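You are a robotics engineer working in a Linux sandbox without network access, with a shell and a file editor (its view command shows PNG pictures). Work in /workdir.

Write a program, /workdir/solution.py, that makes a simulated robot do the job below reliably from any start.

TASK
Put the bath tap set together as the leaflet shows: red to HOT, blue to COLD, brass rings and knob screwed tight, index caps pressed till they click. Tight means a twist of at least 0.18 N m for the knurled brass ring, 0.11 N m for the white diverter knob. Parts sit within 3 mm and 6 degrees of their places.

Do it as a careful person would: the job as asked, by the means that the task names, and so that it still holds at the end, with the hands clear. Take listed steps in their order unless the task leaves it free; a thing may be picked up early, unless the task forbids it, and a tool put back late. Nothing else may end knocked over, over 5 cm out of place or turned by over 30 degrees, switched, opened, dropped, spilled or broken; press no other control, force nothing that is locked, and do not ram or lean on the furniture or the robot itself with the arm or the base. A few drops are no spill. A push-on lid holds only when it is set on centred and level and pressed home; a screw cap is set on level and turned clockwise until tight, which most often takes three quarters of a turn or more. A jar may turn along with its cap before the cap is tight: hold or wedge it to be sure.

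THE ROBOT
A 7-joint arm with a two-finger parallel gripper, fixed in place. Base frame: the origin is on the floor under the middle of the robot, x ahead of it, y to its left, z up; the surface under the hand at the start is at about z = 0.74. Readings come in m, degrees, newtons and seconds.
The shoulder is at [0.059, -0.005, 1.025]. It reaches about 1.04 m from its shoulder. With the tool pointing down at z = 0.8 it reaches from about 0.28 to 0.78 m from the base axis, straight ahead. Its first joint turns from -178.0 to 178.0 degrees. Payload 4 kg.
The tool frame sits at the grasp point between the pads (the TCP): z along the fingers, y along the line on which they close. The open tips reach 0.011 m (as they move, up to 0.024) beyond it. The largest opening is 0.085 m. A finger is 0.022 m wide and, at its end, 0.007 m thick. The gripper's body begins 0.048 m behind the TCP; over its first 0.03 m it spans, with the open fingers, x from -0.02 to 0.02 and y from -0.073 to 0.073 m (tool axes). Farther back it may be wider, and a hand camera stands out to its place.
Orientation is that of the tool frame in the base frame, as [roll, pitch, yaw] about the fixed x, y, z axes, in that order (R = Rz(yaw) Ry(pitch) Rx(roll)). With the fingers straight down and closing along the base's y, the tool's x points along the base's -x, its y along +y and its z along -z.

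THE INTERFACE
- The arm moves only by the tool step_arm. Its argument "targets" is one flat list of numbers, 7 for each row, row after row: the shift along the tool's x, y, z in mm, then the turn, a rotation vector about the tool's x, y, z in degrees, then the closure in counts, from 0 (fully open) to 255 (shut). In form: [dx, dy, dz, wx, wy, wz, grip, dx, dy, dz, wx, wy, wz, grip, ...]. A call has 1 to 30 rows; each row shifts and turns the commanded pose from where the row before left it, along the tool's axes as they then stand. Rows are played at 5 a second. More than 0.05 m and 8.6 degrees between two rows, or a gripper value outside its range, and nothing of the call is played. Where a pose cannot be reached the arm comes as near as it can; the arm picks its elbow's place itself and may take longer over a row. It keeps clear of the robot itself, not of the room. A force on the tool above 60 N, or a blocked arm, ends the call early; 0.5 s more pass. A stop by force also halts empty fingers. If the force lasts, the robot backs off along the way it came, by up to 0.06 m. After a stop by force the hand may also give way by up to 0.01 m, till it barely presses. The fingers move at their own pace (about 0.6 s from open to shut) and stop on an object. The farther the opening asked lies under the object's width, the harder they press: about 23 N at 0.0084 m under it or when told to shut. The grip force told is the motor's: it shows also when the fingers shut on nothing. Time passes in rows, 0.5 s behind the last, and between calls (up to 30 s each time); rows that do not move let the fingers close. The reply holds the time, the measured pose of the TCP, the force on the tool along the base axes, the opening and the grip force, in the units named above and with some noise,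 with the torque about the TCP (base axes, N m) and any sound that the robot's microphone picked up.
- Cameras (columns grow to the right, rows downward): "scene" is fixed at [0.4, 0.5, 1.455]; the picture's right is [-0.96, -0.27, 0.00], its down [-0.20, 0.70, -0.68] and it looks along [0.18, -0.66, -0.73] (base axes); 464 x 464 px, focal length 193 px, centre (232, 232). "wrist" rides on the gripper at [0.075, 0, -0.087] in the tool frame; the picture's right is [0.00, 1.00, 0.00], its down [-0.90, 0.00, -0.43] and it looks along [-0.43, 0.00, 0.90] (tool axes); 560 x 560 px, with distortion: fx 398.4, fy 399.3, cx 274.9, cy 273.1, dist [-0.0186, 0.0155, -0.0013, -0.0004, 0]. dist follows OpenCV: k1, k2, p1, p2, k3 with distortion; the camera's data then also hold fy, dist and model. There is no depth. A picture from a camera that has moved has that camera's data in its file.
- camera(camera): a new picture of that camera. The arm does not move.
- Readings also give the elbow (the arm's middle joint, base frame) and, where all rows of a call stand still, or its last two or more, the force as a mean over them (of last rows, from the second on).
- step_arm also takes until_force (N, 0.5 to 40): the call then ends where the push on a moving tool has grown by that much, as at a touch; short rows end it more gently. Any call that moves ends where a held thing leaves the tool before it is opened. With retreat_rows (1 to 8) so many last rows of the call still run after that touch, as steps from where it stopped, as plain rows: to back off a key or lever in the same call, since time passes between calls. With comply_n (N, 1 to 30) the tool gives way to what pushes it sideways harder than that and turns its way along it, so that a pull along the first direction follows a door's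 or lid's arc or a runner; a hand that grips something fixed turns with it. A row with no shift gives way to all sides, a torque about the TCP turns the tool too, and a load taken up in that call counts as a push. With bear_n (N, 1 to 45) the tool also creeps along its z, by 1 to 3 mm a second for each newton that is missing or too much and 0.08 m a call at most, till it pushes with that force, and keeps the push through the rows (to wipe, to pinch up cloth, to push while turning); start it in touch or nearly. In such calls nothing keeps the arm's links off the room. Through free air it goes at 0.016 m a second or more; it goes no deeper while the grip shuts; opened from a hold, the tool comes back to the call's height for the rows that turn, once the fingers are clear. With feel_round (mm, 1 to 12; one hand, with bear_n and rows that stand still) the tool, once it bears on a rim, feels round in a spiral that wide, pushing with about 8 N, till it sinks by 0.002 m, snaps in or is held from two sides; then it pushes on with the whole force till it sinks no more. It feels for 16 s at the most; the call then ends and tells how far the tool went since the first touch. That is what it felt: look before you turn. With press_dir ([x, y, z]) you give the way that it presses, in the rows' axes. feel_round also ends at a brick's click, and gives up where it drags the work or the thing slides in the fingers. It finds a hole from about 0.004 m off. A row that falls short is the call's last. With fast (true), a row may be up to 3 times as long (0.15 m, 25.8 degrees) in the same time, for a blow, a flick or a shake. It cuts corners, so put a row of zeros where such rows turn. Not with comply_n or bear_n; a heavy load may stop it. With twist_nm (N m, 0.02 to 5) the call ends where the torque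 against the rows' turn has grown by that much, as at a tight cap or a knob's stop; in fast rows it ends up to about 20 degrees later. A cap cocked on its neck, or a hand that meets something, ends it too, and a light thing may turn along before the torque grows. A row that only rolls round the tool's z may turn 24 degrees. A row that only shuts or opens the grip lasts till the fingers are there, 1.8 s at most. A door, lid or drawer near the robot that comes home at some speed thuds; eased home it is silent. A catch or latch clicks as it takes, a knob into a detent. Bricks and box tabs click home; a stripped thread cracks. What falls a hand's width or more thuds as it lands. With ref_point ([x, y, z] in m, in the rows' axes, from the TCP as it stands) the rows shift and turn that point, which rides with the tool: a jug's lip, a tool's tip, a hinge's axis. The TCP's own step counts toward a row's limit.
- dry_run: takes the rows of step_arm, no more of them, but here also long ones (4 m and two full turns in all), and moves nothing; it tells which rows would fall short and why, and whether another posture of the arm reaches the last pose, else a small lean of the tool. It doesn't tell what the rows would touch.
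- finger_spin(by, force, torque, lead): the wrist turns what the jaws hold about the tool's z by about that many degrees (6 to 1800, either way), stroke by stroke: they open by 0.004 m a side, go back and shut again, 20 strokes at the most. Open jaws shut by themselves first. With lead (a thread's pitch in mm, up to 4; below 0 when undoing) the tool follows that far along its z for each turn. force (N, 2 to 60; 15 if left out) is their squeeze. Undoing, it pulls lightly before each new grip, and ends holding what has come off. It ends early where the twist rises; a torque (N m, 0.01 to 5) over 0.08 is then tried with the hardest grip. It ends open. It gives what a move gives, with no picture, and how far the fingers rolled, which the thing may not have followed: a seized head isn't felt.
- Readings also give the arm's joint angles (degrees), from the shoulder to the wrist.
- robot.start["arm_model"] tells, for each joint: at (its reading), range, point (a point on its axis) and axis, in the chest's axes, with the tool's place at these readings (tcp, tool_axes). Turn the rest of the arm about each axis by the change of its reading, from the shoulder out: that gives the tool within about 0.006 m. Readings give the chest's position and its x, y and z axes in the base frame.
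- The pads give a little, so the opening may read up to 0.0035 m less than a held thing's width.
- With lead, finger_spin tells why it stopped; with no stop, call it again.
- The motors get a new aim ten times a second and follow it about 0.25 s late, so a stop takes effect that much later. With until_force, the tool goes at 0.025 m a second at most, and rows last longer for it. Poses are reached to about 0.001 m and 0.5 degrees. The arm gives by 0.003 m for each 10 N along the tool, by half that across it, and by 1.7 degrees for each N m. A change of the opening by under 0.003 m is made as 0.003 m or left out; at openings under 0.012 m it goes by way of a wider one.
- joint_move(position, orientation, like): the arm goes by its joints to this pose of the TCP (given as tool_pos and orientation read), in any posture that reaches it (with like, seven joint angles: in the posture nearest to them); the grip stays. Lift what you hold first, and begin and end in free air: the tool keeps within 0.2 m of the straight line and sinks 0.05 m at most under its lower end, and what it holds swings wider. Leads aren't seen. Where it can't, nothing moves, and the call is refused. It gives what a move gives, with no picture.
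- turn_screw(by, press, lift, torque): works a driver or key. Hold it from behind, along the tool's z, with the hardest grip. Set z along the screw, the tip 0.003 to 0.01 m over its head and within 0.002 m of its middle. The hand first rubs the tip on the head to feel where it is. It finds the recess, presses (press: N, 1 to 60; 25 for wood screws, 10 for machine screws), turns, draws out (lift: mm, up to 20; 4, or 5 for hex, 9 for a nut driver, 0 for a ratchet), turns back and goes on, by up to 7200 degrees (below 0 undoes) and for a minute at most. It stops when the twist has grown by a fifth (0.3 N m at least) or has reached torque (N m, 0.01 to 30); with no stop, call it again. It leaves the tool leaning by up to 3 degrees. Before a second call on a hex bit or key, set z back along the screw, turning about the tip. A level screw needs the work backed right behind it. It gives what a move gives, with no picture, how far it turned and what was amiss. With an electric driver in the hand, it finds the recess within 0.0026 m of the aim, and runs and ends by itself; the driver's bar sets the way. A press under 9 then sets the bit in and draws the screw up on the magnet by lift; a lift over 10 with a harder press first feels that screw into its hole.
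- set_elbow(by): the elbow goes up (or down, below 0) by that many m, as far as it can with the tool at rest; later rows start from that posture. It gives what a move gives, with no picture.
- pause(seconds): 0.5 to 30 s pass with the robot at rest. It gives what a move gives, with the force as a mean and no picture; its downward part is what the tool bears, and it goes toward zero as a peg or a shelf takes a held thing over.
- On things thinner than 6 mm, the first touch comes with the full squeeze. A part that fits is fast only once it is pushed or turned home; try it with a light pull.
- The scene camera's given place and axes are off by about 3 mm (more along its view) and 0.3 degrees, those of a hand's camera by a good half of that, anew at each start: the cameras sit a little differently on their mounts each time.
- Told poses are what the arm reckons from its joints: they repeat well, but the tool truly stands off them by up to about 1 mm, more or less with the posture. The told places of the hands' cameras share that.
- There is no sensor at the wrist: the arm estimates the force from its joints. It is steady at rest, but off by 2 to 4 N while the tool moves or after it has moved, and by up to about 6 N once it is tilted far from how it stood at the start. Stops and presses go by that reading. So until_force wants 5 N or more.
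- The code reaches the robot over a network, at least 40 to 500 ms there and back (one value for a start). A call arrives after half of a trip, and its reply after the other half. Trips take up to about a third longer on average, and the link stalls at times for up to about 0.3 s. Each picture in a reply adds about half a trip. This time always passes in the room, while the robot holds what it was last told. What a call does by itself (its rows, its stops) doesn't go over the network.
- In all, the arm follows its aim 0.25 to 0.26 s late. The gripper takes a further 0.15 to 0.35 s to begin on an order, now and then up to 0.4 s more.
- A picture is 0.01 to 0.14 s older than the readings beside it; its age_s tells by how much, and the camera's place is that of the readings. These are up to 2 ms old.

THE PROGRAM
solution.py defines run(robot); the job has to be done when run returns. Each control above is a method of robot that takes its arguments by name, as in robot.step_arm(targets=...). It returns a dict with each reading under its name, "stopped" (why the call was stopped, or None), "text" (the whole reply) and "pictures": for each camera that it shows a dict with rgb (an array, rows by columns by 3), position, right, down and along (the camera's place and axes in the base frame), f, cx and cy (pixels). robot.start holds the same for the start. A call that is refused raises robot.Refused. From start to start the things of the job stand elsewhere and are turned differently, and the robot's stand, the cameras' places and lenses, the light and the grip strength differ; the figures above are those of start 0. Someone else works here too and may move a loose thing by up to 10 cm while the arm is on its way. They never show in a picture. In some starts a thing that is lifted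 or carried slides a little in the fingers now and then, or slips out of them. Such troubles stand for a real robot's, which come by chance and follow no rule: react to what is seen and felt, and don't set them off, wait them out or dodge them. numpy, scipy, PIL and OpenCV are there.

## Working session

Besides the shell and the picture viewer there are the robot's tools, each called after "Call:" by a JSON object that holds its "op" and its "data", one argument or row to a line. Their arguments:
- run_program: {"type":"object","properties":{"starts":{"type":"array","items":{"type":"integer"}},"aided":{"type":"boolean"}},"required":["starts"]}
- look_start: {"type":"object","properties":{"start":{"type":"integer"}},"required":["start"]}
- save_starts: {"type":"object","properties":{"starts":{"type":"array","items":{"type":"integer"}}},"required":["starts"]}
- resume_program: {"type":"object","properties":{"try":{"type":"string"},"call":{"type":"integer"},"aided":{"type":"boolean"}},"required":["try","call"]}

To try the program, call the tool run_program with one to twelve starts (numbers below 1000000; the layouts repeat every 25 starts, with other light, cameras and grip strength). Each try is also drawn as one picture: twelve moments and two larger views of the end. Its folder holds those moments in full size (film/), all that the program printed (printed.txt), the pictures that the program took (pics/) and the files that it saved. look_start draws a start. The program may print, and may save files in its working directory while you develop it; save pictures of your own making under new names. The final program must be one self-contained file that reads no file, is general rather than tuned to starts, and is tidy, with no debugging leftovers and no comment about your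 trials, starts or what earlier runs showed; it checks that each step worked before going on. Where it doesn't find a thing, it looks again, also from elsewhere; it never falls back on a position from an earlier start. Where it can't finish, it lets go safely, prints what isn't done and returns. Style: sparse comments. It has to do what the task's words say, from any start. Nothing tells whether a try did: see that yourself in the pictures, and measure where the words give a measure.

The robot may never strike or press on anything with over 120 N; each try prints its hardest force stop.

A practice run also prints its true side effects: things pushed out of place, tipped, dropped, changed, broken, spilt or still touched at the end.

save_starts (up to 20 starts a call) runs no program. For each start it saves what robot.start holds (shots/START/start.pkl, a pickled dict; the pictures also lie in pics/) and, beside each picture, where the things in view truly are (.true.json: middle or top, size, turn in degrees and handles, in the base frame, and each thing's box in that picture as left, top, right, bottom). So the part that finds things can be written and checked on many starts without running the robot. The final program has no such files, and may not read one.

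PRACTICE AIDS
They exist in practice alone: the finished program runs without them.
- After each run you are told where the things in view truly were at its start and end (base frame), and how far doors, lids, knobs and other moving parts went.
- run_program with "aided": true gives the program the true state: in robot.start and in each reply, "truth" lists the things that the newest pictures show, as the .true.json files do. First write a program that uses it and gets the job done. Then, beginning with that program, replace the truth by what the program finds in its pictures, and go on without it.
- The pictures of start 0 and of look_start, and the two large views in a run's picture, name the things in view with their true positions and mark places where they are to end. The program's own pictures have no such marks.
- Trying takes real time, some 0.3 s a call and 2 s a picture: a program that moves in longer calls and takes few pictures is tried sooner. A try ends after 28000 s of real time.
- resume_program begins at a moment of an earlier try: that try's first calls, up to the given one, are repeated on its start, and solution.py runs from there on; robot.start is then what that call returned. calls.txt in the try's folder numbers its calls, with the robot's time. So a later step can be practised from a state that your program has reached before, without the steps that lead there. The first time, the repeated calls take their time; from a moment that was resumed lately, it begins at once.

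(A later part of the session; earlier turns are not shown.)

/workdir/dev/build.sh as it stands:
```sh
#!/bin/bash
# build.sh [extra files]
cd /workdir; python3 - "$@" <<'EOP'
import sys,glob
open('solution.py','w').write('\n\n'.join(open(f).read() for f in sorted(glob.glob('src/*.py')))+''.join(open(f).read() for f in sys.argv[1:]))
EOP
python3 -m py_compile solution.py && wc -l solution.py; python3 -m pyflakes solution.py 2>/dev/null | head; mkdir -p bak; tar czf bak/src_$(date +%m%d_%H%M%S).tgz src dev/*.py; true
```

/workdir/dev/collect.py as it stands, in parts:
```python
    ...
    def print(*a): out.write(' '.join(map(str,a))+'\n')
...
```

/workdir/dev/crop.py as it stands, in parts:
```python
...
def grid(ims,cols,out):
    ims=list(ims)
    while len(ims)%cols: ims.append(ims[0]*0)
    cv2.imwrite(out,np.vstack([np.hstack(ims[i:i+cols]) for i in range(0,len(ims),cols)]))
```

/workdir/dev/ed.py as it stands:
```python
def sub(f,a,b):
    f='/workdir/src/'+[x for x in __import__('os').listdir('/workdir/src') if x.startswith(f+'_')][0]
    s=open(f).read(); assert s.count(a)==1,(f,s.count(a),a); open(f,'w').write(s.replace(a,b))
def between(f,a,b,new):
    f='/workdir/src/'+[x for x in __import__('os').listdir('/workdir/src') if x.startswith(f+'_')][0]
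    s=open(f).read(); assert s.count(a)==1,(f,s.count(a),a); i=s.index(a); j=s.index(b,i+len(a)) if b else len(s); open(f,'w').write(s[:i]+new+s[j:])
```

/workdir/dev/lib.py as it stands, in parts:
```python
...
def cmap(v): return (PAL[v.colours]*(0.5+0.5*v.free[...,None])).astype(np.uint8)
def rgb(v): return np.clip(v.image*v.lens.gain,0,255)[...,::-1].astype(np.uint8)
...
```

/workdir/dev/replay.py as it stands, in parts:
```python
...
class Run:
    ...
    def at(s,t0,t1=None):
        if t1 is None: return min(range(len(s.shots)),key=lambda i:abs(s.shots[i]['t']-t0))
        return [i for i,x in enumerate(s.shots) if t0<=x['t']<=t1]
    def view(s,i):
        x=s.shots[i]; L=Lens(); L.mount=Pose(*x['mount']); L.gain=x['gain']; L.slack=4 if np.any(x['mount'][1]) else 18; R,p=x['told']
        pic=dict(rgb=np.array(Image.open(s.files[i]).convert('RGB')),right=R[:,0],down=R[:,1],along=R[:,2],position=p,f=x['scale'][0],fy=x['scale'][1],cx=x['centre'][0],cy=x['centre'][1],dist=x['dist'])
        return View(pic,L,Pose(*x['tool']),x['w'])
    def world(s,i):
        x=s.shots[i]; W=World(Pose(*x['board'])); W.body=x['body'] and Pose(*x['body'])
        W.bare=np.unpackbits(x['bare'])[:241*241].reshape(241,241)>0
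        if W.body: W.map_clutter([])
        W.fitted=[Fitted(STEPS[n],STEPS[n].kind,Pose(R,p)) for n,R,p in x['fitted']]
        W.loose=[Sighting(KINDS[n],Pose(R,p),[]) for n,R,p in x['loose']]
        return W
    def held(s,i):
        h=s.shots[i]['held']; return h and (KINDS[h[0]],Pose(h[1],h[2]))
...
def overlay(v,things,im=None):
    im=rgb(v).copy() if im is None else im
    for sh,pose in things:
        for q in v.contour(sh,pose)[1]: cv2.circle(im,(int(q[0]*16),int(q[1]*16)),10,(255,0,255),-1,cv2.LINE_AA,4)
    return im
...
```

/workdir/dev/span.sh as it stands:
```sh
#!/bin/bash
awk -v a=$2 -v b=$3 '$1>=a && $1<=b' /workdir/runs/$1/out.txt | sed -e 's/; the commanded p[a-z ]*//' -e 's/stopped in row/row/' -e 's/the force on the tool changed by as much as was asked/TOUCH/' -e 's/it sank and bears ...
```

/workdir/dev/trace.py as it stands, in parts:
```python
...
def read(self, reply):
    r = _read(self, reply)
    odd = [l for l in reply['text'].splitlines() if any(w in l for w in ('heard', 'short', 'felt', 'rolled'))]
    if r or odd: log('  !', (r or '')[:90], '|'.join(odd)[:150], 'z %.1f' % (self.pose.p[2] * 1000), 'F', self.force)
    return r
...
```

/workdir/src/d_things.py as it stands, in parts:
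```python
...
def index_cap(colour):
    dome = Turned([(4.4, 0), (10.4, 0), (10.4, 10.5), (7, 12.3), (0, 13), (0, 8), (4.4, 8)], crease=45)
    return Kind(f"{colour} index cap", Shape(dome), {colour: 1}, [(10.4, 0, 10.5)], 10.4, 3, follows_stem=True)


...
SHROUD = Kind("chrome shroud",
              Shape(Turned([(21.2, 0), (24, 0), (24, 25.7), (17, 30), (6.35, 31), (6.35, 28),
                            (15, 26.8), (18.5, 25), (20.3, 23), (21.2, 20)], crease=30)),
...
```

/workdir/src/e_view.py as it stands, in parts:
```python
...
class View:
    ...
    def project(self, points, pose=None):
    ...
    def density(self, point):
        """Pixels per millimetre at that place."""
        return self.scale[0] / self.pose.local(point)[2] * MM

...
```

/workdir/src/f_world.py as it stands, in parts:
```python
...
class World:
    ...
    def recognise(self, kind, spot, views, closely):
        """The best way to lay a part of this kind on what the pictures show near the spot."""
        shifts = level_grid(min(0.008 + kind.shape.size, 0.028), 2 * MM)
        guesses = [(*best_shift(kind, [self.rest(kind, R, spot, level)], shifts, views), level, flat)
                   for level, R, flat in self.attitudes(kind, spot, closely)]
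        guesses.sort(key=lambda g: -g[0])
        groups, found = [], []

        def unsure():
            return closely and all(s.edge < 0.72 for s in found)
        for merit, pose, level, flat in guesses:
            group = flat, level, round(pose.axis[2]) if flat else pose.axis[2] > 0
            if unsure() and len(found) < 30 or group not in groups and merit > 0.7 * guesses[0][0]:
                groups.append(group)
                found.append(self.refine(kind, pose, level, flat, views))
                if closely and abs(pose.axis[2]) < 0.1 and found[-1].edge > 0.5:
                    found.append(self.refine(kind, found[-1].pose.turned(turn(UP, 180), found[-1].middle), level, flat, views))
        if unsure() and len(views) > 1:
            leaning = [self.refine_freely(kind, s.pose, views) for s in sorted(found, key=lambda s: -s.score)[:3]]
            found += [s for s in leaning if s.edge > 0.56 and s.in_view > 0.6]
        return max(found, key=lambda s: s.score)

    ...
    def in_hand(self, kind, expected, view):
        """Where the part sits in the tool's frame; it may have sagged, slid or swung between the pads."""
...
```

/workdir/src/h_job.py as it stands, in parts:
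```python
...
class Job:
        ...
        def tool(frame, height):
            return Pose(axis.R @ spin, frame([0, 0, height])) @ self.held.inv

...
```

Call:
{"op": "run_program", "data": {
  "starts": [33,2,5,9,11,0],
  "aided": true
}}

```text
start 33: the program ran to its end; ended at 1225 s after 430 calls; force stops 0; side effects: none; picture: runs/021_start33/film.png
truly, at the start (base frame, m): bath tap body middle [0.575, 0.292, 0.802], turned -78.0 degrees; red tap cartridge middle [0.652, 0.513, 0.788], turned 31.0 degrees; cross handle middle [0.538, 0.468, 0.762], turned -33.0 degrees; blue tap cartridge middle [0.735, 0.108, 0.788], turned -146.0 degrees; chrome shroud middle [0.63, 0.027, 0.765], turned -78.0 degrees; cross handle middle [0.612, 0.115, 0.762], turned -33.0 degrees; black diverter collar middle [0.42, 0.416, 0.748], turned 17.0 degrees; red index cap middle [0.508, 0.561, 0.756], turned -26.0 degrees; knurled brass ring middle [0.508, 0.092, 0.761], turned -165.0 degrees; white diverter knob middle [0.545, 0.024, 0.762], turned -6.0 degrees; green work board middle [0.585, 0.294, 0.745], turned -78.0 degrees
truly, at the end (base frame, m): bath tap body middle [0.575, 0.292, 0.802], turned -78.0 degrees; chrome shroud middle [0.598, 0.373, 0.837], turned 14.0 degrees; cross handle middle [0.599, 0.374, 0.865], turned -78.0 degrees; chrome shroud middle [0.63, 0.226, 0.837], turned -55.0 degrees; cross handle middle [0.63, 0.227, 0.865], turned 12.0 degrees; black diverter collar middle [0.614, 0.301, 0.836], turned 22.0 degrees; red index cap middle [0.599, 0.374, 0.884], turned -40.0 degrees; blue index cap middle [0.63, 0.227, 0.884], turned -98.0 degrees; white diverter knob middle [0.614, 0.3, 0.856], turned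 9.0 degrees; green work board middle [0.585, 0.294, 0.745], turned -78.0 degrees; tap leaflet middle [0.85, 0.369, 0.873], turned -82.0 degrees

start 2: the program ran to its end; ended at 1178 s after 425 calls; force stops 0; side effects: none; picture: runs/021_start2/film.png
truly, at the start (base frame, m): bath tap body middle [0.187, -0.44, 0.802], turned 82.0 degrees; red tap cartridge middle [0.369, -0.619, 0.788], turned 179.0 degrees; chrome shroud middle [0.503, -0.478, 0.765], turned 61.0 degrees; cross handle middle [0.371, -0.539, 0.762], turned -136.0 degrees; blue tap cartridge middle [0.265, -0.658, 0.788], turned 136.0 degrees; chrome shroud middle [-0.087, -0.679, 0.761], turned 3.0 degrees; cross handle middle [0.009, -0.589, 0.762], turned 47.0 degrees; black diverter collar middle [0.343, -0.432, 0.758], turned -48.0 degrees; knurled brass ring middle [0.493, -0.661, 0.761], turned -54.0 degrees; knurled brass ring middle [-0.105, -0.528, 0.761], turned 54.0 degrees; blue index cap middle [-0.1, -0.438, 0.756], turned 60.0 degrees; white diverter knob middle [0.023, -0.456, 0.762], turned 179.0 degrees; yellow pyjama top middle [0.656, -0.551, 0.772], its own corners (two of the hem, then the upper outer ends) [[0.576, -0.553, 0.741], [0.649, -0.547, 0.741], [0.702, -0.651, 0.741], [0.603, -0.472, 0.741]], the middle of its top edge [0.739, -0.576, 0.745], 20% lying open
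truly, at the end (base frame, m): bath tap body middle [0.187, -0.441, 0.802], turned 83.0 degrees; chrome shroud middle [0.138, -0.511, 0.837], turned 26.0 degrees; cross handle middle [0.156, -0.363, 0.865], turned 173.0 degrees; chrome shroud middle [0.155, -0.363, 0.837], turned -23.0 degrees; cross handle middle [0.139, -0.511, 0.865], turned 83.0 degrees; black diverter collar middle [0.148, -0.436, 0.836], turned -66.0 degrees; red index cap middle [0.139, -0.511, 0.884], turned 11.0 degrees; blue index cap middle [0.156, -0.362, 0.884], turned 94.0 degrees; white diverter knob middle [0.148, -0.436, 0.856], turned -169.0 degrees; green work board middle [0.191, -0.546, 0.745], turned 179.0 degrees

start 5: the program ran to its end; ended at 1313 s after 450 calls; force stops 0; side effects: none; picture: runs/021_start5/film.png
truly, at the start (base frame, m): bath tap body middle [0.394, -0.504, 0.802], turned -124.0 degrees; red tap cartridge middle [0.594, -0.434, 0.788], turned -33.0 degrees; chrome shroud middle [0.477, -0.185, 0.763], turned 142.0 degrees; cross handle middle [0.518, -0.332, 0.762], turned 56.0 degrees; blue tap cartridge middle [0.355, -0.725, 0.788], turned 119.0 degrees; chrome shroud middle [0.233, -0.734, 0.765], turned -20.0 degrees; cross handle middle [0.292, -0.652, 0.762], turned -79.0 degrees; black diverter collar middle [0.337, -0.323, 0.748], turned 174.0 degrees; knurled brass ring middle [0.566, -0.27, 0.761], turned -80.0 degrees; red index cap middle [0.669, -0.33, 0.756], turned 117.0 degrees; knurled brass ring middle [0.35, -0.796, 0.761], turned -137.0 degrees; blue index cap middle [0.137, -0.693, 0.756], turned -151.0 degrees; white diverter knob middle [0.236, -0.602, 0.762], turned -124.0 degrees; green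 work board middle [0.402, -0.509, 0.745], turned -124.0 degrees
truly, at the end (base frame, m): bath tap body middle [0.394, -0.504, 0.802], turned -124.0 degrees; chrome shroud middle [0.47, -0.465, 0.837], turned 117.0 degrees; cross handle middle [0.47, -0.465, 0.865], turned 55.0 degrees; chrome shroud middle [0.385, -0.588, 0.837], turned -12.0 degrees; cross handle middle [0.385, -0.589, 0.865], turned -36.0 degrees; black diverter collar middle [0.428, -0.527, 0.836], turned 169.0 degrees; red index cap middle [0.47, -0.465, 0.884], turned 97.0 degrees; blue index cap middle [0.385, -0.589, 0.884], turned -129.0 degrees; white diverter knob middle [0.427, -0.527, 0.856], turned -109.0 degrees; green work board middle [0.402, -0.509, 0.745], turned -124.0 degrees; tap leaflet middle [0.617, -0.646, 0.873], turned -128.0 degrees

start 9: the program ran to its end; ended at 1147 s after 416 calls; force stops 0; side effects: none; picture: runs/021_start9/film.png
truly, at the start (base frame, m): bath tap body middle [0.557, 0.08, 0.802], turned -179.0 degrees; red tap cartridge middle [0.724, -0.042, 0.788], turned -138.0 degrees; chrome shroud middle [0.757, 0.349, 0.765], turned 153.0 degrees; cross handle middle [0.7, 0.269, 0.762], turned 135.0 degrees; blue tap cartridge middle [0.757, 0.055, 0.788], turned -67.0 degrees; chrome shroud middle [0.607, -0.218, 0.765], turned 129.0 degrees; cross handle middle [0.619, -0.121, 0.762], turned -58.0 degrees; black diverter collar middle [0.625, 0.237, 0.758], turned -103.0 degrees; knurled brass ring middle [0.834, 0.312, 0.761], turned 135.0 degrees; red index cap middle [0.631, 0.376, 0.756], turned -145.0 degrees; knurled brass ring middle [0.691, -0.193, 0.761], turned 73.0 degrees; blue index cap middle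 [0.535, -0.143, 0.756], turned -99.0 degrees; white diverter knob middle [0.522, -0.097, 0.762], turned -114.0 degrees; green work board middle [0.67, 0.052, 0.745], turned -103.0 degrees
truly, at the end (base frame, m): bath tap body middle [0.558, 0.08, 0.802], turned -179.0 degrees; chrome shroud middle [0.483, 0.039, 0.837], turned 87.0 degrees; cross handle middle [0.484, 0.039, 0.865], turned 91.0 degrees; chrome shroud middle [0.633, 0.04, 0.837], turned 155.0 degrees; cross handle middle [0.633, 0.04, 0.865], turned -89.0 degrees; black diverter collar middle [0.558, 0.039, 0.836], turned -122.0 degrees; blue index cap middle [0.483, 0.039, 0.884], turned -75.0 degrees; white diverter knob middle [0.558, 0.04, 0.856], turned -102.0 degrees; green work board middle [0.67, 0.052, 0.745], turned -103.0 degrees

start 11: the program ran to its end; ended at 1208 s after 483 calls; force stops 0; side effects: none; picture: runs/021_start11/film.png
truly, at the start (base frame, m): bath tap body middle [0.285, -0.524, 0.802], turned -150.0 degrees; red tap cartridge middle [0.5, -0.544, 0.788], turned 106.0 degrees; chrome shroud middle [0.611, -0.498, 0.762], turned -122.0 degrees; cross handle middle [0.475, -0.431, 0.762], turned -126.0 degrees; blue tap cartridge middle [0.183, -0.726, 0.788], turned -147.0 degrees; chrome shroud middle [0.039, -0.684, 0.765], turned -114.0 degrees; cross handle middle [0.137, -0.64, 0.762], turned -62.0 degrees; black diverter collar middle [0.323, -0.344, 0.748], turned -158.0 degrees; knurled brass ring middle [0.523, -0.293, 0.761], turned -28.0 degrees; red index cap middle [0.604, -0.396, 0.75], turned 121.0 degrees; knurled brass ring middle [0.097, -0.736, 0.761], turned 10.0 degrees; blue index cap middle [0.061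, -0.597, 0.756], turned -56.0 degrees; white diverter knob middle [0.1, -0.545, 0.762], turned -150.0 degrees; yellow pyjama top middle [0.685, -0.291, 0.772], its own corners (two of the hem, then the upper outer ends) [[0.619, -0.335, 0.741], [0.677, -0.291, 0.741], [0.777, -0.351, 0.741], [0.599, -0.252, 0.741]], the middle of its top edge [0.768, -0.268, 0.745], 20% lying open
truly, at the end (base frame, m): bath tap body middle [0.285, -0.525, 0.802], turned -150.0 degrees; chrome shroud middle [0.369, -0.522, 0.837], turned 179.0 degrees; cross handle middle [0.37, -0.522, 0.865], turned -150.0 degrees; chrome shroud middle [0.239, -0.596, 0.837], turned -95.0 degrees; cross handle middle [0.24, -0.597, 0.865], turned -59.0 degrees; black diverter collar middle [0.305, -0.56, 0.836], turned -172.0 degrees; red index cap middle [0.37, -0.521, 0.884], turned 150.0 degrees; blue index cap middle [0.24, -0.597, 0.884], turned -39.0 degrees; white diverter knob middle [0.305, -0.559, 0.856], turned -132.0 degrees; green work board middle [0.29, -0.533, 0.745], turned -150.0 degrees; tap leaflet middle [0.344, -0.814, 0.873], turned -156.0 degrees

start 0: the program ran to its end; ended at 1496 s after 514 calls; force stops 0; side effects: none; picture: runs/021_start0/film.png
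truly, at the start (base frame, m): bath tap body middle [0.611, 0.013, 0.802], turned -103.0 degrees; red tap cartridge middle [0.748, 0.165, 0.788], turned -36.0 degrees; chrome shroud middle [0.542, 0.239, 0.763], turned -54.0 degrees; cross handle middle [0.651, 0.189, 0.762], turned -58.0 degrees; blue tap cartridge middle [0.691, -0.163, 0.788], turned 108.0 degrees; chrome shroud middle [0.546, -0.276, 0.765], turned -41.0 degrees; cross handle middle [0.57, -0.201, 0.762], turned -109.0 degrees; black diverter collar middle [0.474, 0.009, 0.748], turned 70.0 degrees; knurled brass ring middle [0.786, 0.247, 0.761], turned 60.0 degrees; red index cap middle [0.587, 0.326, 0.756], turned 4.0 degrees; knurled brass ring middle [0.645, -0.26, 0.761], turned -131.0 degrees; blue index cap middle [0.468, -0.171, 0.756], turned 146.0 degrees; white diverter knob middle [0.501, -0.136, 0.762], turned -103.0 degrees; folded pyjama top middle [0.513, -0.441, 0.771], turned -102.0 degrees; folded pyjama top middle [0.524, -0.439, 0.75], turned -104.0 degrees
truly, at the end (base frame, m): bath tap body middle [0.612, 0.013, 0.802], turned -103.0 degrees; chrome shroud middle [0.669, 0.078, 0.837], turned -103.0 degrees; cross handle middle [0.668, 0.077, 0.865], turned -103.0 degrees; chrome shroud middle [0.634, -0.069, 0.837], turned 7.0 degrees; cross handle middle [0.635, -0.069, 0.865], turned -103.0 degrees; black diverter collar middle [0.651, 0.004, 0.836], turned 73.0 degrees; red index cap middle [0.668, 0.077, 0.884], turned -8.0 degrees; blue index cap middle [0.635, -0.069, 0.884], turned 159.0 degrees; white diverter knob middle [0.651, 0.004, 0.856], turned -84.0 degrees; green work board middle [0.621, 0.011, 0.745], turned -103.0 degrees; tap leaflet middle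 [0.907, -0.008, 0.873], turned -102.0 degrees
```

```bash
cd /workdir && ls runs | tail -14 | tr '\n' ' '; python3 dev/odd.py 021 | cut -c1-200; grep -h "screw\|snap\|press" runs/021_start0/out.txt | cut -c1-220; ls runs/021_start0; tail -3 runs/021_start0/calls.txt | cut -c1-200
```

```text
018_start8 018_start9 019_start25 019_start27 019_start30 019_start31 019_start33 019_start35 021_start0 021_start11 021_start2 021_start33 021_start5 021_start9 == 0 1495.4 end cpu 158 | 
   43.8 red cartridge (HOT) loc 2 DROP
   656.9 chrome shroud (COLD) loc 6 DROP travelX put put put put
   1341.3 red index cap (HOT) loc 2 DROP travelX
== 2 1177.9 end cpu 97 | 
   594.1 chrome shroud (COLD) loc 1 search
== 5 1313.2 end cpu 134 | 
   40.6 red cartridge (HOT) loc 2 DROP travelX
   388.5 brass ring (COLD) loc 2 put
== 9 1146.6 end cpu 115 | 
   340.8 brass ring (COLD) loc 2 put
== 11 1208.2 end cpu 130 | 
   518.1 chrome shroud (HOT) loc 2 put
   992.9 red index cap (HOT) loc 5 put aside aside aside
== 33 1224.8 end cpu 88 | 
   537.3 chrome shroud (HOT) loc 2 put
 374.8  screw True 
 584.7  screw True 
1235.1  screw True 
1416.7    !  heard: snap z 913.8 F [-5.7 -0.6 17.0]
1418.1  press True 
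1475.3    !  heard: snap z 913.9 F [-5.2 -0.8 17.6]
1476.8  press True 
calls.txt
film
film.png
out.txt
pics
printed.txt
shots.pkl
solution.py
512 1493.2 s step_arm
513 1493.6 s camera
514 1495.4 s step_arm
```

```bash
cd /workdir && dev/span.sh 021_start11 993 1150 | grep -v "find_body\|[0-9] None"| cut -c1-130 | sed 's/red index cap//'; dev/span.sh 021_start0 660 960 | grep -v "find_body\|[0-9] None\|grasp True"| cut -c1-130 | sed 's/chrome shroud//'; grep -h "finger\|twist\|torque" runs/021_start0/out.txt | head -3
```

```text
 999.0 locate  [604.4 -397.1 750.4] tilt 90 c0.88 e0.68 TRUE d [-0.4 1.1 -0.4] tilt 90 yaw 121.0
 999.0 plan c6.5 pitch 80 tip 9.8 lean 10 tilt 24
1015.9 grasp True w 20.4 miss [0.2 0.1 0.0]
1016.9 >put_down [492.0 -343.7 755.2] t23.8 y96.3
1038.6 locate  [491.9 -344.0 756.1] tilt 0 c0.93 e0.85 TRUE d [0.1 1.0 -0.1] tilt 0 yaw -9.0
1038.6 plan c0.6 pitch 0 tip 1.8 lean 0 tilt 0
1046.7 grasp True w 20.7 miss [0.0 -0.1 -0.6]
1052.1 in_hand [1.6 0.4 -5.8 -0.0 -29.4 0.0] TRUE d [-1.8 4.9 -4.8] tilt 0 yaw -30.0
1052.1 >lay_aside
1052.1 >put_down [419.9 -370.9 751.0] t0.0 y-105.9
1059.0 ! row 9: TOUCH777.2 F [-0.8 0.0 2.3]
1066.1 locate  [419.2 -372.7 756.1] tilt 0 c0.95 e0.86 TRUE d [0.8 0.7 -0.1] tilt 0 yaw -77.0
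1066.1 plan c0.6 pitch 0 tip 1.8 lean 0 tilt 0
1074.5 grasp True w 20.7 miss [-0.1 -0.2 -0.4]
1079.3 in_hand [1.7 0.5 -5.7 -0.0 -29.3 -0.0] TRUE d [-2.0 4.2 -4.4] tilt 0 yaw -90.0
1079.3 >lay_aside
1079.3 >put_down [419.9 -370.9 751.0] t0.0 y-105.9
1086.1 ! row 9: TOUCH777.4 F [0.0 -0.2 1.3]
1093.2 locate  [419.9 -374.8 756.2] tilt 0 c0.91 e0.81 TRUE d [0.1 0.8 -0.2] tilt 0 yaw -137.0
1093.2 plan c0.6 pitch 0 tip 1.8 lean 0 tilt 0
1101.7 grasp True w 20.7 miss [0.3 -0.1 -0.7]
1106.5 in_hand [1.7 0.4 -5.9 -0.0 -29.4 -0.0] TRUE d [-2.0 4.5 -4.8] tilt 0 yaw -150.0
1106.5 >lay_aside
1106.5 >put_down [419.9 -370.9 751.0] t0.0 y-105.9
1113.4 ! row 10: TOUCH777.4 F [0.2 0.2 0.4]
1120.5 locate  [420.4 -374.9 756.2] tilt 0 c0.94 e0.84 TRUE d [0.6 0.9 -0.2] tilt 0 yaw 163.0
1120.5 plan c0.6 pitch 0 tip 1.8 lean 0 tilt 0
1129.6 grasp True w 20.7 miss [0.2 1.2 -0.1]
1134.3 in_hand [-0.4 0.2 0.2 0.0 -0.0 0.0] TRUE d [0.3 0.5 0.4] tilt 0 yaw 150.0
1134.3 guide [369.5 -522.3 750.0] t0.0 y-150.1 tip [-0.1 -0.1]
1138.8 ! row 5: TOUCH908.1 F [0.4 -1.0 0.8]
1146.2 ! row 4: SANK: snap z 902.6 F [0.9 -0.4 1.2]
1146.2 lower True foot [-0.1 -0.7 126.6] rest 128.0 F [0.9 -0.4 1.2]
 664.5 locate  [546.0 -276.5 765.5] tilt 0 c0.72 e0.67 TRUE d [-0.0 0.5 -0.5] tilt 0 yaw -41.0
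 664.5 plan c0.0 pitch 0 tip 10.5 lean 0 tilt 0
 687.1 ! row 8: the held thing left the tool865.2 F [-0.1 -1.9 -1.2]
 688.6 travel False miss [-31.5 -123.2 -75.0 0.1 -0.0 -13.3] j [-18.3 40.9 3.8 81.4 -3.1 57.8 2.5]
 708.6 locate  [521.6 -277.9 766.7] tilt 178 c0.68 e0.68 TRUE d [-0.6 -0.1 -1.7] tilt 180 yaw -25.0
 708.6 plan c18.6 pitch 130 tip 13.8 lean 49 tilt 90
 734.7 >put_down [510.4 -224.9 774.9] t90.0 y151.7
 753.4 locate  [508.6 -235.5 775.4] tilt 91 c0.64 e0.60 TRUE d [-2.6 -4.5 -0.4] tilt 90 yaw -28.0
 753.4 plan c4.5 pitch 50 tip 11.2 lean 43 tilt 23
 778.3 >put_down [501.3 -232.8 760.3] t22.9 y-89.5
 786.6 ! row 9: TOUCH792.1 F [-0.9 -1.9 0.7]
 795.4 locate  [499.8 -231.7 765.5] tilt 180 c0.70 e0.59 TRUE d [0.2 0.7 -0.5] tilt 180 yaw -93.0
 795.4 plan c18.5 pitch 130 tip 13.8 lean 50 tilt 90
 820.1 >put_down [510.4 -224.9 774.9] t90.0 y151.7
 838.5 locate  [494.7 -233.8 774.2] tilt 91 c0.62 e0.55 TRUE d [0.3 -0.2 0.8] tilt 90 yaw -29.0
 838.5 plan c4.8 pitch 60 tip 11.5 lean 34 tilt 23
 867.4 >put_down [508.8 -236.8 760.3] t22.9 y16.7
 881.8 locate  [510.7 -235.2 765.5] tilt 0 c0.76 e0.69 TRUE d [-0.7 0.2 -0.5] tilt 0 yaw -14.0
 881.8 plan c0.0 pitch 0 tip 10.5 lean 0 tilt 0
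 896.4 in_hand [0.2 0.3 -1.2 -0.0 -0.8 0.0] TRUE d [-1.3 -0.4 -1.5] tilt 0 yaw 7.0
 896.4 guide [634.4 -68.8 750.0] t0.2 y-102.9 tip [0.0 0.2]
 910.7 lower True foot [-0.0 0.3 73.5] rest 72.1 F [-1.4 2.1 6.5]
 920.1 check [74.8 -0.7 72.4] t0.3 y0.2 TRUE d [0.0 -0.5 -0.9] tilt 0 yaw 7.0
 920.1 >fit_part black collar
 926.3 locate black collar [474.4 9.4 748.0] tilt 0 c0.72 e0.80 TRUE d [-0.4 -0.4 -0.0] tilt 0 yaw 70.0
 926.3 plan c0.3 pitch 0 tip 3.0 lean 0 tilt 0
 940.9 in_hand [-0.4 0.3 0.6 0.0 0.9 -0.0] TRUE d [0.4 -0.2 0.8] tilt 0 yaw 69.0
 940.9 guide [651.2 4.4 750.0] t0.0 y-103.0 tip [0.0 0.0]
 948.9 ! row 9: TOUCH870.4 F [0.4 0.4 -0.9]
 292.8    !  fingers rolled: 720.0 z 860.2 F [ 0.2 -0.4 -0.8]
 352.1    !  fingers rolled: 720.0 z 856.7 F [-0.6 -1.3 -1.3]
 373.1    ! the twist at the wrist rose to the torque asked for fingers rolled: 2.0 z 856.5 F [ 0.3 -0.5 -1.1]
```

```bash
cd /workdir && cat dev/t_hand.py; cat > dev/t_hand1.py <<'EOF'
exec(open('/workdir/dev/replay.py').read())
ims=[]
for spec in sys.argv[1:]:
    name,t=spec.split(':'); r=Run(name); i=r.at(float(t)); v=r.view(i); W=r.world(i); kind,held=r.held(i)
    ALL=[]; S0=Sighting
    class Sighting(S0):
        def __init__(s,*a): S0.__init__(s,*a); ALL.append(s)
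    h=W.in_hand(kind,held,v); Sighting=S0
    print(spec,'firm e%.2f L%.0f c%.2f'%(ALL[0].edge,ALL[0].length,ALL[0].colour),[ 'e%.2f L%.0f c%.2f p%.0f'%(s.edge,s.length,s.colour,s.tilt) for s in ALL[-4:]])
    c=v.project((v.tool@held)(kind.shape.middle)).astype(int); k=int(kind.shape.size*1000*v.density(v.tool.p)*1.4)
    for im in (rgb(v),overlay(v,[(kind.shape,ALL[0].pose)]),overlay(v,[(kind.shape,v.tool@(h or held))]),cmap(v)):
        ims.append(cv2.resize(im[max(c[1]-k,0):c[1]+k,c[0]-k:c[0]+k],(300,300),interpolation=cv2.INTER_CUBIC))
grid(ims,4,'v/see.png')
EOF
OMP_NUM_THREADS=1 python3 dev/t_hand1.py 021_start11:1052.1 021_start11:1134.3
```

```text
exec(open('/workdir/dev/replay.py').read())
ims=[]; stat={}
for r in sum([runs(p) for p in sys.argv[1:]],[]):
    for i in range(len(r.shots)):
        h=r.held(i)
        if not h: continue
        v=r.view(i); W=r.world(i); kind,exp=h; got=W.in_hand(kind,exp,v); m=(v.tool@exp)(kind.shape.middle); t=true_of(r.shots[i],kind,m)
        td=(np.array(t['centre'])-m)@v.tool.R*1000 if t else np.zeros(3); e0=Sighting(kind,v.tool@(got or exp),[v])
        ch=got.offset(exp)*([1e3]*3+[57]*3) if got else np.full(6,99.); md=(got(kind.shape.middle)-exp(kind.shape.middle))*1000 if got else ch[:3]
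        stat.setdefault(kind.name,[]).append([e0.edge,*(md-td),ch[4]])
        if np.abs(td).max()>1.8 or np.abs(ch[:3]).max()>1.8 or abs(ch[4])>3.5 or (t and t['tilt']>3):
            print(r.dir[-8:],'%.0f'%r.shots[i]['t'],kind.name,'true',td,t and t['tilt'],'est',md,'%.0f'%ch[4],'e%.2f'%e0.edge)
            ims.append(draw(v,kind.shape,v.tool@(got or exp),300,text='%s %.0f'%(r.dir[-8:],r.shots[i]['t'])))
for k,a in stat.items(): a=np.array(a); print(k,len(a),'edge min %.2f med %.2f'%(a[:,0].min(),np.median(a[:,0])),'bias',np.median(a[:,1:],0),'sd',a[:,1:].std(0))
if ims: grid(ims[:24],6,'v/a.png')
021_start11:1052.1 firm e0.67 L58 c0.94 ['e0.98 L53 c0.95 p29', 'e0.79 L57 c0.94 p6', 'e0.98 L53 c0.96 p30', 'e0.68 L63 c0.96 p13']
021_start11:1134.3 firm e0.68 L58 c0.93 ['e0.99 L51 c0.95 p29', 'e0.80 L57 c0.94 p7', 'e0.67 L63 c0.95 p13', 'e0.80 L57 c0.94 p7']
```

View /workdir/v/see.png

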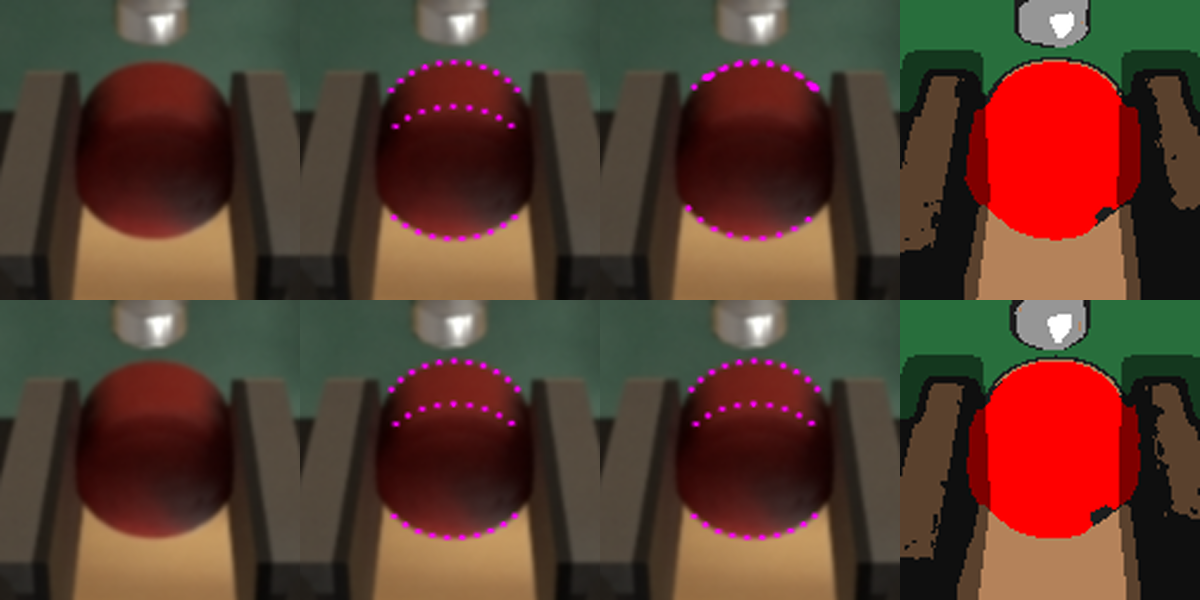

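```bash
cd /workdir && export OMP_NUM_THREADS=1; python3 - <<'EOF'
exec(open('dev/ed.py').read())
sub('d','(0, 8), (4.4, 8)], crease=45)','(0, 8), (4.4, 8)], crease=70)')
EOF
python3 dev/t_hand.py 018 019 021 | cut -c1-150; ONLY=cap timeout 500 python3 dev/t_locate.py 018 021
```

```text
8_start2 158 brass ring true [-0.3 -0.4  2.5] 0 est [-0.3  0.2  1.2] -1 e0.78
8_start2 1190 blue index cap true [-0.2  0.4 -2.1] 0 est [-1.1 -0.0 -1.1] -1 e0.99
8_start7 64 red cartridge true [-7.4  0.4 15.9] 1 est [-5.0 -0.3 11.5] -0 e0.68
8_start7 119 red cartridge true [-5.7  0.2 10.8] 1 est [-1.9  0.1  2.7] -2 e0.72
8_start7 144 red cartridge true [-6.0  0.1 10.5] 1 est [0.0 0.1 0.2] -0 e0.68
8_start7 170 red cartridge true [-6.1  0.3 10.0] 1 est [-0.1 -0.1  0.1] -1 e0.56
_start31 845 black collar true [-0.5 -0.3  0.7] 180 est [-0.4 -0.1  0.6] 1 e0.79
_start35 547 white knob true [2.0 0.5 0.7] 0 est [ 0.5 -0.2  0.5] -0 e0.92
_start33 83 red cartridge true [ 0.3 -0.5  0.5] 0 est [-1.4 -0.1  1.9] 0 e0.82
red cartridge 22 edge min 0.56 med 0.82 bias [-0.4 -0.1 -0.2 -0.4] sd [2.1 0.5 3.3 0.5]
blue cartridge 19 edge min 0.75 med 0.86 bias [-0.6  0.0 -0.1 -0.4] sd [0.5 0.5 0.3 0.3]
brass ring 32 edge min 0.76 med 0.81 bias [-0.5 -0.2  0.5 -0.6] sd [0.4 0.5 0.6 0.7]
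chrome shroud 32 edge min 0.67 med 0.82 bias [ 0.8 -0.1 -1.3 -0.8] sd [0.4 0.4 0.4 0.5]
black collar 18 edge min 0.73 med 0.85 bias [-0.5  0.0  0.5  0.9] sd [0.4 0.3 0.3 0.4]
white knob 23 edge min 0.61 med 0.87 bias [-0.7  0.1  0.2 -0.2] sd [0.5 0.4 0.3 0.2]
cross handle 32 edge min 0.62 med 0.68 bias [-0.1  0.1 -0.2 -1.0] sd [0.4 0.4 0.4 0.4]
red index cap 30 edge min 0.87 med 0.97 bias [-0.3  0.3  0.5 -0.0] sd [0.4 0.4 0.4 0.1]
blue index cap 29 edge min 0.82 med 0.99 bias [-0.6 -0.1  0.5 -0.0] sd [0.4 0.4 0.3 0.2]multiprocessing.pool.RemoteTraceback: 
"""
Traceback (most recent call last):
  File "/workdir/dev/t_locate.py", line 10, in one
    W.observe(vs,P); c=[s for s in W.loose if s.kind is kind and np.linalg.norm(s.middle-P)<0.025]; t=true_of(r.shots[i],kind,P)
    ~~~~~~~~~^^^^^^
  File "/workdir/src/f_world.py", line 302, in observe
    options = [self.recognise(kind, spot, showing(spot), close(spot))
               ~~~~~~~~~~~~~~^^^^^^^^^^^^^^^^^^^^^^^^^^^^^^^^^^^^^^^^
  File "/workdir/src/f_world.py", line 245, in recognise
    return max(found, key=lambda s: s.score)
ValueError: max() iterable argument is empty
"""

The above exception was the direct cause of the following exception:

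Traceback (most recent call last):
  File "/workdir/dev/t_locate.py", line 18, in <module>
    with Pool(2) as p: res=sum(p.map(one,[os.path.basename(r.dir) for a in sys.argv[1:] for r in runs(a)]),[])
                               ~~~~~^^^^^^^^^^^^^^^^^^^^^^^^^^^^^^^^^^^^^^^^^^^^^^^^^^^^^^^^^^^^^^^^^^^^^^
ValueError: max() iterable argument is empty
```

```bash
cd /workdir && export OMP_NUM_THREADS=1; python3 - <<'EOF'
exec(open('dev/ed.py').read())
sub('f','if unsure() and len(found) < 30 or group','if not found or unsure() and len(found) < 30 or group')
sub('d','(21.2, 0), (24, 0), (24, 25.7)','(21.2, 0), (24.2, 0), (24.2, 25.7)')
EOF
python3 dev/t_hand.py 021 | grep shroud; ONLY=cap timeout 550 python3 dev/t_locate.py 018 021
```

```text
chrome shroud 12 edge min 0.69 med 0.81 bias [ 0.5 -0.0 -0.7 -0.7] sd [0.2 0.5 0.4 0.5]
red index cap 38 edge 0.68 0.85
blue index cap 38 edge 0.74 0.87
```

```bash
cd /workdir && dev/build.sh dev/trace.py
```

```text
1917 solution.py
```

Call:
{"op": "run_program", "data": {
  "starts": [12,13,14,15,16,17]
}}

```text
start 12: the program ran to its end; ended at 1422 s after 520 calls; force stops 0; side effects: none; picture: runs/022_start12/film.png
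truly, at the start (base frame, m): bath tap body middle [0.224, -0.546, 0.802], turned -171.0 degrees; red tap cartridge middle [0.437, -0.58, 0.788], turned -93.0 degrees; chrome shroud middle [0.507, -0.501, 0.765], turned 53.0 degrees; cross handle middle [0.402, -0.517, 0.762], turned -126.0 degrees; blue tap cartridge middle [0.219, -0.671, 0.788], turned 53.0 degrees; chrome shroud middle [-0.042, -0.589, 0.765], turned -171.0 degrees; cross handle middle [0.046, -0.575, 0.762], turned -126.0 degrees; black diverter collar middle [0.372, -0.398, 0.748], turned 139.0 degrees; knurled brass ring middle [0.499, -0.582, 0.761], turned -171.0 degrees; red index cap middle [0.521, -0.395, 0.756], turned 76.0 degrees; knurled brass ring middle [-0.015, -0.692, 0.761], turned 102.0 degrees; blue index cap middle [-0.103, -0.474, 0.75], turned -9.0 degrees; white diverter knob middle [0.044, -0.499, 0.762], turned -171.0 degrees; green work board middle [0.226, -0.555, 0.745], turned -171.0 degrees
truly, at the end (base frame, m): bath tap body middle [0.224, -0.546, 0.802], turned -171.0 degrees; chrome shroud middle [0.157, -0.598, 0.837], turned 23.0 degrees; cross handle middle [0.305, -0.574, 0.865], turned -171.0 degrees; chrome shroud middle [0.304, -0.573, 0.837], turned -139.0 degrees; cross handle middle [0.156, -0.598, 0.865], turned 9.0 degrees; black diverter collar middle [0.231, -0.585, 0.836], turned 149.0 degrees; red index cap middle [0.305, -0.573, 0.884], turned 49.0 degrees; blue index cap middle [0.157, -0.598, 0.884], turned -138.0 degrees; white diverter knob middle [0.231, -0.585, 0.856], turned -162.0 degrees; green work board middle [0.226, -0.556, 0.745], turned -171.0 degrees; tap leaflet middle [0.175, -0.812, 0.873], turned -171.0 degrees

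start 13: the program ran to its end; ended at 1424 s after 465 calls; force stops 0; side effects: none; picture: runs/022_start13/film.png
truly, at the start (base frame, m): bath tap body middle [0.568, 0.192, 0.802], turned 0.0 degrees; red tap cartridge middle [0.657, 0.397, 0.788], turned 24.0 degrees; chrome shroud middle [0.535, 0.511, 0.765], turned 18.0 degrees; cross handle middle [0.58, 0.415, 0.762], turned 42.0 degrees; blue tap cartridge middle [0.716, 0.021, 0.788], turned -177.0 degrees; chrome shroud middle [0.604, -0.064, 0.765], turned -82.0 degrees; cross handle middle [0.591, 0.025, 0.762], turned -37.0 degrees; black diverter collar middle [0.405, 0.308, 0.748], turned 41.0 degrees; knurled brass ring middle [0.651, 0.539, 0.757], turned -80.0 degrees; red index cap middle [0.461, 0.531, 0.75], turned -172.0 degrees; knurled brass ring middle [0.682, -0.077, 0.761], turned 36.0 degrees; white diverter knob middle [0.51, 0.007, 0.762], turned -121.0 degrees; green work board middle [0.575, 0.204, 0.745], turned -82.0 degrees
truly, at the end (base frame, m): bath tap body middle [0.568, 0.192, 0.802], turned 0.0 degrees; chrome shroud middle [0.493, 0.231, 0.837], turned -1.0 degrees; cross handle middle [0.493, 0.231, 0.865], turned 0.0 degrees; chrome shroud middle [0.642, 0.232, 0.837], turned -53.0 degrees; cross handle middle [0.643, 0.233, 0.865], turned 0.0 degrees; black diverter collar middle [0.567, 0.231, 0.836], turned 24.0 degrees; red index cap middle [0.493, 0.231, 0.884], turned 52.0 degrees; blue index cap middle [0.643, 0.232, 0.884], turned -173.0 degrees; white diverter knob middle [0.568, 0.232, 0.856], turned -100.0 degrees; green work board middle [0.575, 0.204, 0.745], turned -82.0 degrees; tap leaflet middle [0.846, 0.27,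 0.873], turned -86.0 degrees; yellow pyjama top middle [0.5, 0.662, 0.772], its own corners (two of the hem, then the upper outer ends) [[0.516, 0.584, 0.741], [0.497, 0.654, 0.741], [0.591, 0.724, 0.741], [0.432, 0.596, 0.741]], the middle of its top edge [0.511, 0.748, 0.745], 20% lying open

start 14: the program ran to its end; ended at 1213 s after 410 calls; force stops 0; side effects: none; picture: runs/022_start14/film.png
truly, at the start (base frame, m): bath tap body middle [0.625, 0.03, 0.802], turned -97.0 degrees; red tap cartridge middle [0.748, 0.176, 0.788], turned -92.0 degrees; chrome shroud middle [0.67, 0.351, 0.765], turned 179.0 degrees; cross handle middle [0.654, 0.241, 0.762], turned 124.0 degrees; blue tap cartridge middle [0.706, -0.182, 0.788], turned 110.0 degrees; chrome shroud middle [0.573, -0.249, 0.765], turned -151.0 degrees; cross handle middle [0.604, -0.148, 0.762], turned -52.0 degrees; black diverter collar middle [0.512, 0.115, 0.748], turned 117.0 degrees; knurled brass ring middle [0.743, 0.257, 0.761], turned 96.0 degrees; red index cap middle [0.555, 0.294, 0.756], turned -31.0 degrees; knurled brass ring middle [0.704, -0.263, 0.761], turned 40.0 degrees; blue index cap middle [0.476, -0.181, 0.746], turned -13.0 degrees; white diverter knob middle [0.531, -0.13, 0.762], turned -97.0 degrees; green work board middle [0.635, 0.029, 0.745], turned -97.0 degrees
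truly, at the end (base frame, m): bath tap body middle [0.626, 0.031, 0.802], turned -97.0 degrees; chrome shroud middle [0.675, 0.101, 0.837], turned 159.0 degrees; cross handle middle [0.675, 0.1, 0.865], turned 84.0 degrees; chrome shroud middle [0.657, -0.048, 0.837], turned -130.0 degrees; cross handle middle [0.657, -0.048, 0.865], turned -8.0 degrees; black diverter collar middle [0.665, 0.027, 0.836], turned 116.0 degrees; red index cap middle [0.674, 0.101, 0.884], turned -52.0 degrees; blue index cap middle [0.657, -0.048, 0.884], turned -9.0 degrees; white diverter knob middle [0.665, 0.026, 0.856], turned -83.0 degrees; green work board middle [0.635, 0.029, 0.745], turned -97.0 degrees; tap leaflet middle [0.894, 0.01, 0.873], turned -89.0 degrees

start 15: the program ran to its end; ended at 1084 s after 425 calls; force stops 0; side effects: none; picture: runs/022_start15/film.png
truly, at the start (base frame, m): bath tap body middle [0.634, -0.046, 0.802], turned -85.0 degrees; red tap cartridge middle [0.721, 0.161, 0.788], turned -21.0 degrees; chrome shroud middle [0.48, 0.228, 0.761], turned -171.0 degrees; cross handle middle [0.618, 0.133, 0.762], turned -40.0 degrees; blue tap cartridge middle [0.753, -0.242, 0.788], turned 73.0 degrees; chrome shroud middle [0.659, -0.315, 0.765], turned -85.0 degrees; cross handle middle [0.651, -0.225, 0.762], turned -40.0 degrees; black diverter collar middle [0.489, 0.049, 0.748], turned -122.0 degrees; knurled brass ring middle [0.622, 0.231, 0.761], turned -90.0 degrees; red index cap middle [0.669, 0.272, 0.756], turned 176.0 degrees; knurled brass ring middle [0.738, -0.302, 0.761], turned -85.0 degrees; blue index cap middle [0.575, -0.256, 0.756], turned -65.0 degrees; white diverter knob middle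 [0.558, -0.358, 0.762], turned -41.0 degrees; yellow pyjama top middle [0.592, 0.415, 0.772], its own corners (two of the hem, then the upper outer ends) [[0.604, 0.337, 0.741], [0.589, 0.408, 0.741], [0.685, 0.474, 0.741], [0.521, 0.354, 0.741]], the middle of its top edge [0.607, 0.501, 0.745], 20% lying open
truly, at the end (base frame, m): bath tap body middle [0.635, -0.046, 0.802], turned -85.0 degrees; chrome shroud middle [0.667, 0.032, 0.837], turned 172.0 degrees; cross handle middle [0.682, -0.117, 0.865], turned -85.0 degrees; chrome shroud middle [0.681, -0.116, 0.837], turned -68.0 degrees; cross handle middle [0.668, 0.033, 0.865], turned 6.0 degrees; black diverter collar middle [0.675, -0.042, 0.836], turned -133.0 degrees; red index cap middle [0.668, 0.033, 0.884], turned 155.0 degrees; blue index cap middle [0.681, -0.117, 0.884], turned -50.0 degrees; white diverter knob middle [0.675, -0.042, 0.856], turned -16.0 degrees; green work board middle [0.644, -0.045, 0.745], turned -85.0 degrees; tap leaflet middle [0.908, -0.103, 0.873], turned -88.0 degrees

start 16: the program ran to its end; ended at 1133 s after 433 calls; force stops 0; side effects: none; picture: runs/022_start16/film.png
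truly, at the start (base frame, m): bath tap body middle [0.58, 0.056, 0.802], turned -97.0 degrees; red tap cartridge middle [0.695, 0.218, 0.788], turned -90.0 degrees; chrome shroud middle [0.65, 0.356, 0.765], turned -67.0 degrees; cross handle middle [0.603, 0.234, 0.762], turned -52.0 degrees; blue tap cartridge middle [0.666, -0.134, 0.788], turned -65.0 degrees; chrome shroud middle [0.546, -0.212, 0.765], turned -97.0 degrees; cross handle middle [0.557, -0.123, 0.762], turned -52.0 degrees; black diverter collar middle [0.467, 0.149, 0.748], turned -66.0 degrees; knurled brass ring middle [0.751, 0.312, 0.759], turned 53.0 degrees; red index cap middle [0.489, 0.321, 0.746], turned -11.0 degrees; knurled brass ring middle [0.656, -0.233, 0.761], turned -119.0 degrees; blue index cap middle [0.483, -0.198, 0.756], turned -24.0 degrees; white diverter knob middle [0.462, -0.137, 0.762], turned 104.0 degrees; folded pyjama top middle [0.526, -0.406, 0.771], turned -96.0 degrees; folded pyjama top middle [0.537, -0.403, 0.75], turned -99.0 degrees
truly, at the end (base frame, m): bath tap body middle [0.581, 0.056, 0.802], turned -97.0 degrees; chrome shroud middle [0.63, 0.125, 0.837], turned -86.0 degrees; cross handle middle [0.631, 0.125, 0.865], turned -96.0 degrees; chrome shroud middle [0.61, -0.024, 0.837], turned -76.0 degrees; cross handle middle [0.611, -0.024, 0.865], turned -9.0 degrees; black diverter collar middle [0.62, 0.05, 0.836], turned -68.0 degrees; red index cap middle [0.63, 0.125, 0.884], turned 9.0 degrees; blue index cap middle [0.611, -0.024, 0.884], turned -1.0 degrees; white diverter knob middle [0.62, 0.051, 0.856], turned 120.0 degrees; green work board middle [0.59, 0.054, 0.745], turned -97.0 degrees; tap leaflet middle [0.846,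 0.005, 0.873], turned -103.0 degrees

start 17: the program ran to its end; ended at 1103 s after 430 calls; force stops 0; side effects: none; picture: runs/022_start17/film.png
truly, at the start (base frame, m): bath tap body middle [0.57, 0.212, 0.802], turned -85.0 degrees; red tap cartridge middle [0.689, 0.283, 0.788], turned -156.0 degrees; chrome shroud middle [0.544, 0.481, 0.765], turned -85.0 degrees; cross handle middle [0.583, 0.4, 0.762], turned -80.0 degrees; blue tap cartridge middle [0.666, 0.041, 0.788], turned -85.0 degrees; chrome shroud middle [0.595, -0.056, 0.765], turned -85.0 degrees; cross handle middle [0.586, 0.033, 0.762], turned -40.0 degrees; black diverter collar middle [0.45, 0.207, 0.753], turned -79.0 degrees; knurled brass ring middle [0.625, 0.484, 0.761], turned -85.0 degrees; knurled brass ring middle [0.738, -0.06, 0.757], turned 151.0 degrees; blue index cap middle [0.518, 0.014, 0.756], turned -132.0 degrees; white diverter knob middle [0.47, -0.067, 0.752], turned 18.0 degrees
truly, at the end (base frame, m): bath tap body middle [0.57, 0.213, 0.802], turned -85.0 degrees; chrome shroud middle [0.604, 0.292, 0.837], turned -102.0 degrees; cross handle middle [0.603, 0.291, 0.865], turned -84.0 degrees; chrome shroud middle [0.618, 0.142, 0.837], turned -63.0 degrees; cross handle middle [0.618, 0.142, 0.865], turned 5.0 degrees; black diverter collar middle [0.61, 0.217, 0.836], turned -60.0 degrees; red index cap middle [0.603, 0.291, 0.884], turned -138.0 degrees; blue index cap middle [0.617, 0.142, 0.884], turned -120.0 degrees; white diverter knob middle [0.61, 0.216, 0.856], turned 28.0 degrees; green work board middle [0.58, 0.213, 0.745], turned -85.0 degrees; tap leaflet middle [0.841, 0.282, 0.873], turned -91.0 degrees
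```

```bash
cd /workdir && cat > dev/verdict.py <<'EOF'
"""verdict.py run: last measured foot heights minus home (mm), torque stops, snaps"""
import sys,glob,re
HOME={'cartridge':58,'ring':75,'shroud':72.1,'collar':78.4,'knob':94.4,'handle':103,'cap':127}
for d in sorted(glob.glob('/workdir/runs/%s_start*'%sys.argv[1]),key=lambda d:int(d.split('start')[-1])):
    T=open(d+'/out.txt').read(); out=[]
    for b in T.split('>square')[0].split('>fit_part ')[1:]:
        k=[k for k in HOME if k in b.splitlines()[0]][0]; c=re.findall(r'check \[(.*?)\] t([\d.]+)',b)
        out.append('%s%+.1f/%.0f'%(k[:2],float(c[-1][0].split()[2])-HOME[k],float(c[-1][1])) if c else k+'?')
    print(d.split('start')[-1],' '.join(out),'tight',T.count('torque asked'),'snap',len(re.findall('heard.*snap|SANK.*snap|snap',T)),'crack',T.count('crack'))
EOF
python3 dev/verdict.py 022; python3 dev/odd.py 022 | cut -c1-160
```

```text
12 ca+0.0/0 ca+0.0/1 ri+1.0/3 ri+1.3/3 sh-0.1/2 sh+0.4/1 co+0.2/1 kn+0.3/2 ha+0.7/1 ha+0.5/1 ca+0.8/1 ca+0.6/2 tight 3 snap 2 crack 0
13 ca-0.3/1 ca-0.6/0 ri+0.2/3 ri+0.4/2 sh-0.7/3 sh-0.3/1 co+0.0/1 kn-1.0/3 ha-0.2/1 ha+0.2/0 ca-0.4/1 ca-0.2/1 tight 3 snap 2 crack 0
14 ca+0.1/0 ca-0.1/0 ri+0.6/4 ri+0.8/3 sh+0.1/1 sh+0.3/1 co-0.2/1 kn-0.2/0 ha-0.3/1 ha+0.6/1 ca+0.2/2 ca+0.6/1 tight 3 snap 2 crack 0
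15 ca+0.5/0 ca+0.2/1 ri+0.5/1 ri+0.9/1 sh-0.6/0 sh+0.3/0 co+0.1/0 kn-0.8/1 ha+0.9/1 ha-0.2/1 ca+0.4/0 ca+0.0/1 tight 3 snap 2 crack 0
16 ca+0.4/1 ca+0.1/0 ri+0.2/0 ri+0.3/2 sh+0.0/0 sh+0.4/0 co+0.0/1 kn-0.2/1 ha+0.1/1 ha+0.5/0 ca+1.0/0 ca+0.9/1 tight 3 snap 2 crack 0
17 ca+0.5/0 ca+0.2/0 ri+0.9/4 ri+0.2/3 sh+0.4/1 sh+0.3/0 co+0.3/0 kn-0.2/1 ha+0.4/0 ha+0.2/1 ca+0.7/1 ca+0.7/1 tight 3 snap 2 crack 0
== 12 1422.4 end cpu 189 | 
   626.4 chrome shroud (COLD) loc 2 search moved graspX
   1052.6 cross handle (COLD) loc 5 DROP checkX push graspX put
   1316.1 blue index cap (COLD) loc 2 put
== 13 1423.3 end cpu 118 | 
   167.0 brass ring (HOT) loc 2 put
   1175.8 red index cap (HOT) loc 2 put
   1279.2 blue index cap (COLD) loc 3 put put
== 14 1212.7 end cpu 94 | 
== 15 1083.6 end cpu 104 | 
   835.7 cross handle (HOT) loc 2 moved graspX
   902.2 cross handle (COLD) loc 2 DROP
== 16 1133.0 end cpu 115 | 
   162.5 brass ring (HOT) loc 2 put
   368.6 brass ring (COLD) loc 2 graspX
== 17 1103.0 end cpu 77 | 
   944.6 red index cap (HOT) loc 2 search put
```

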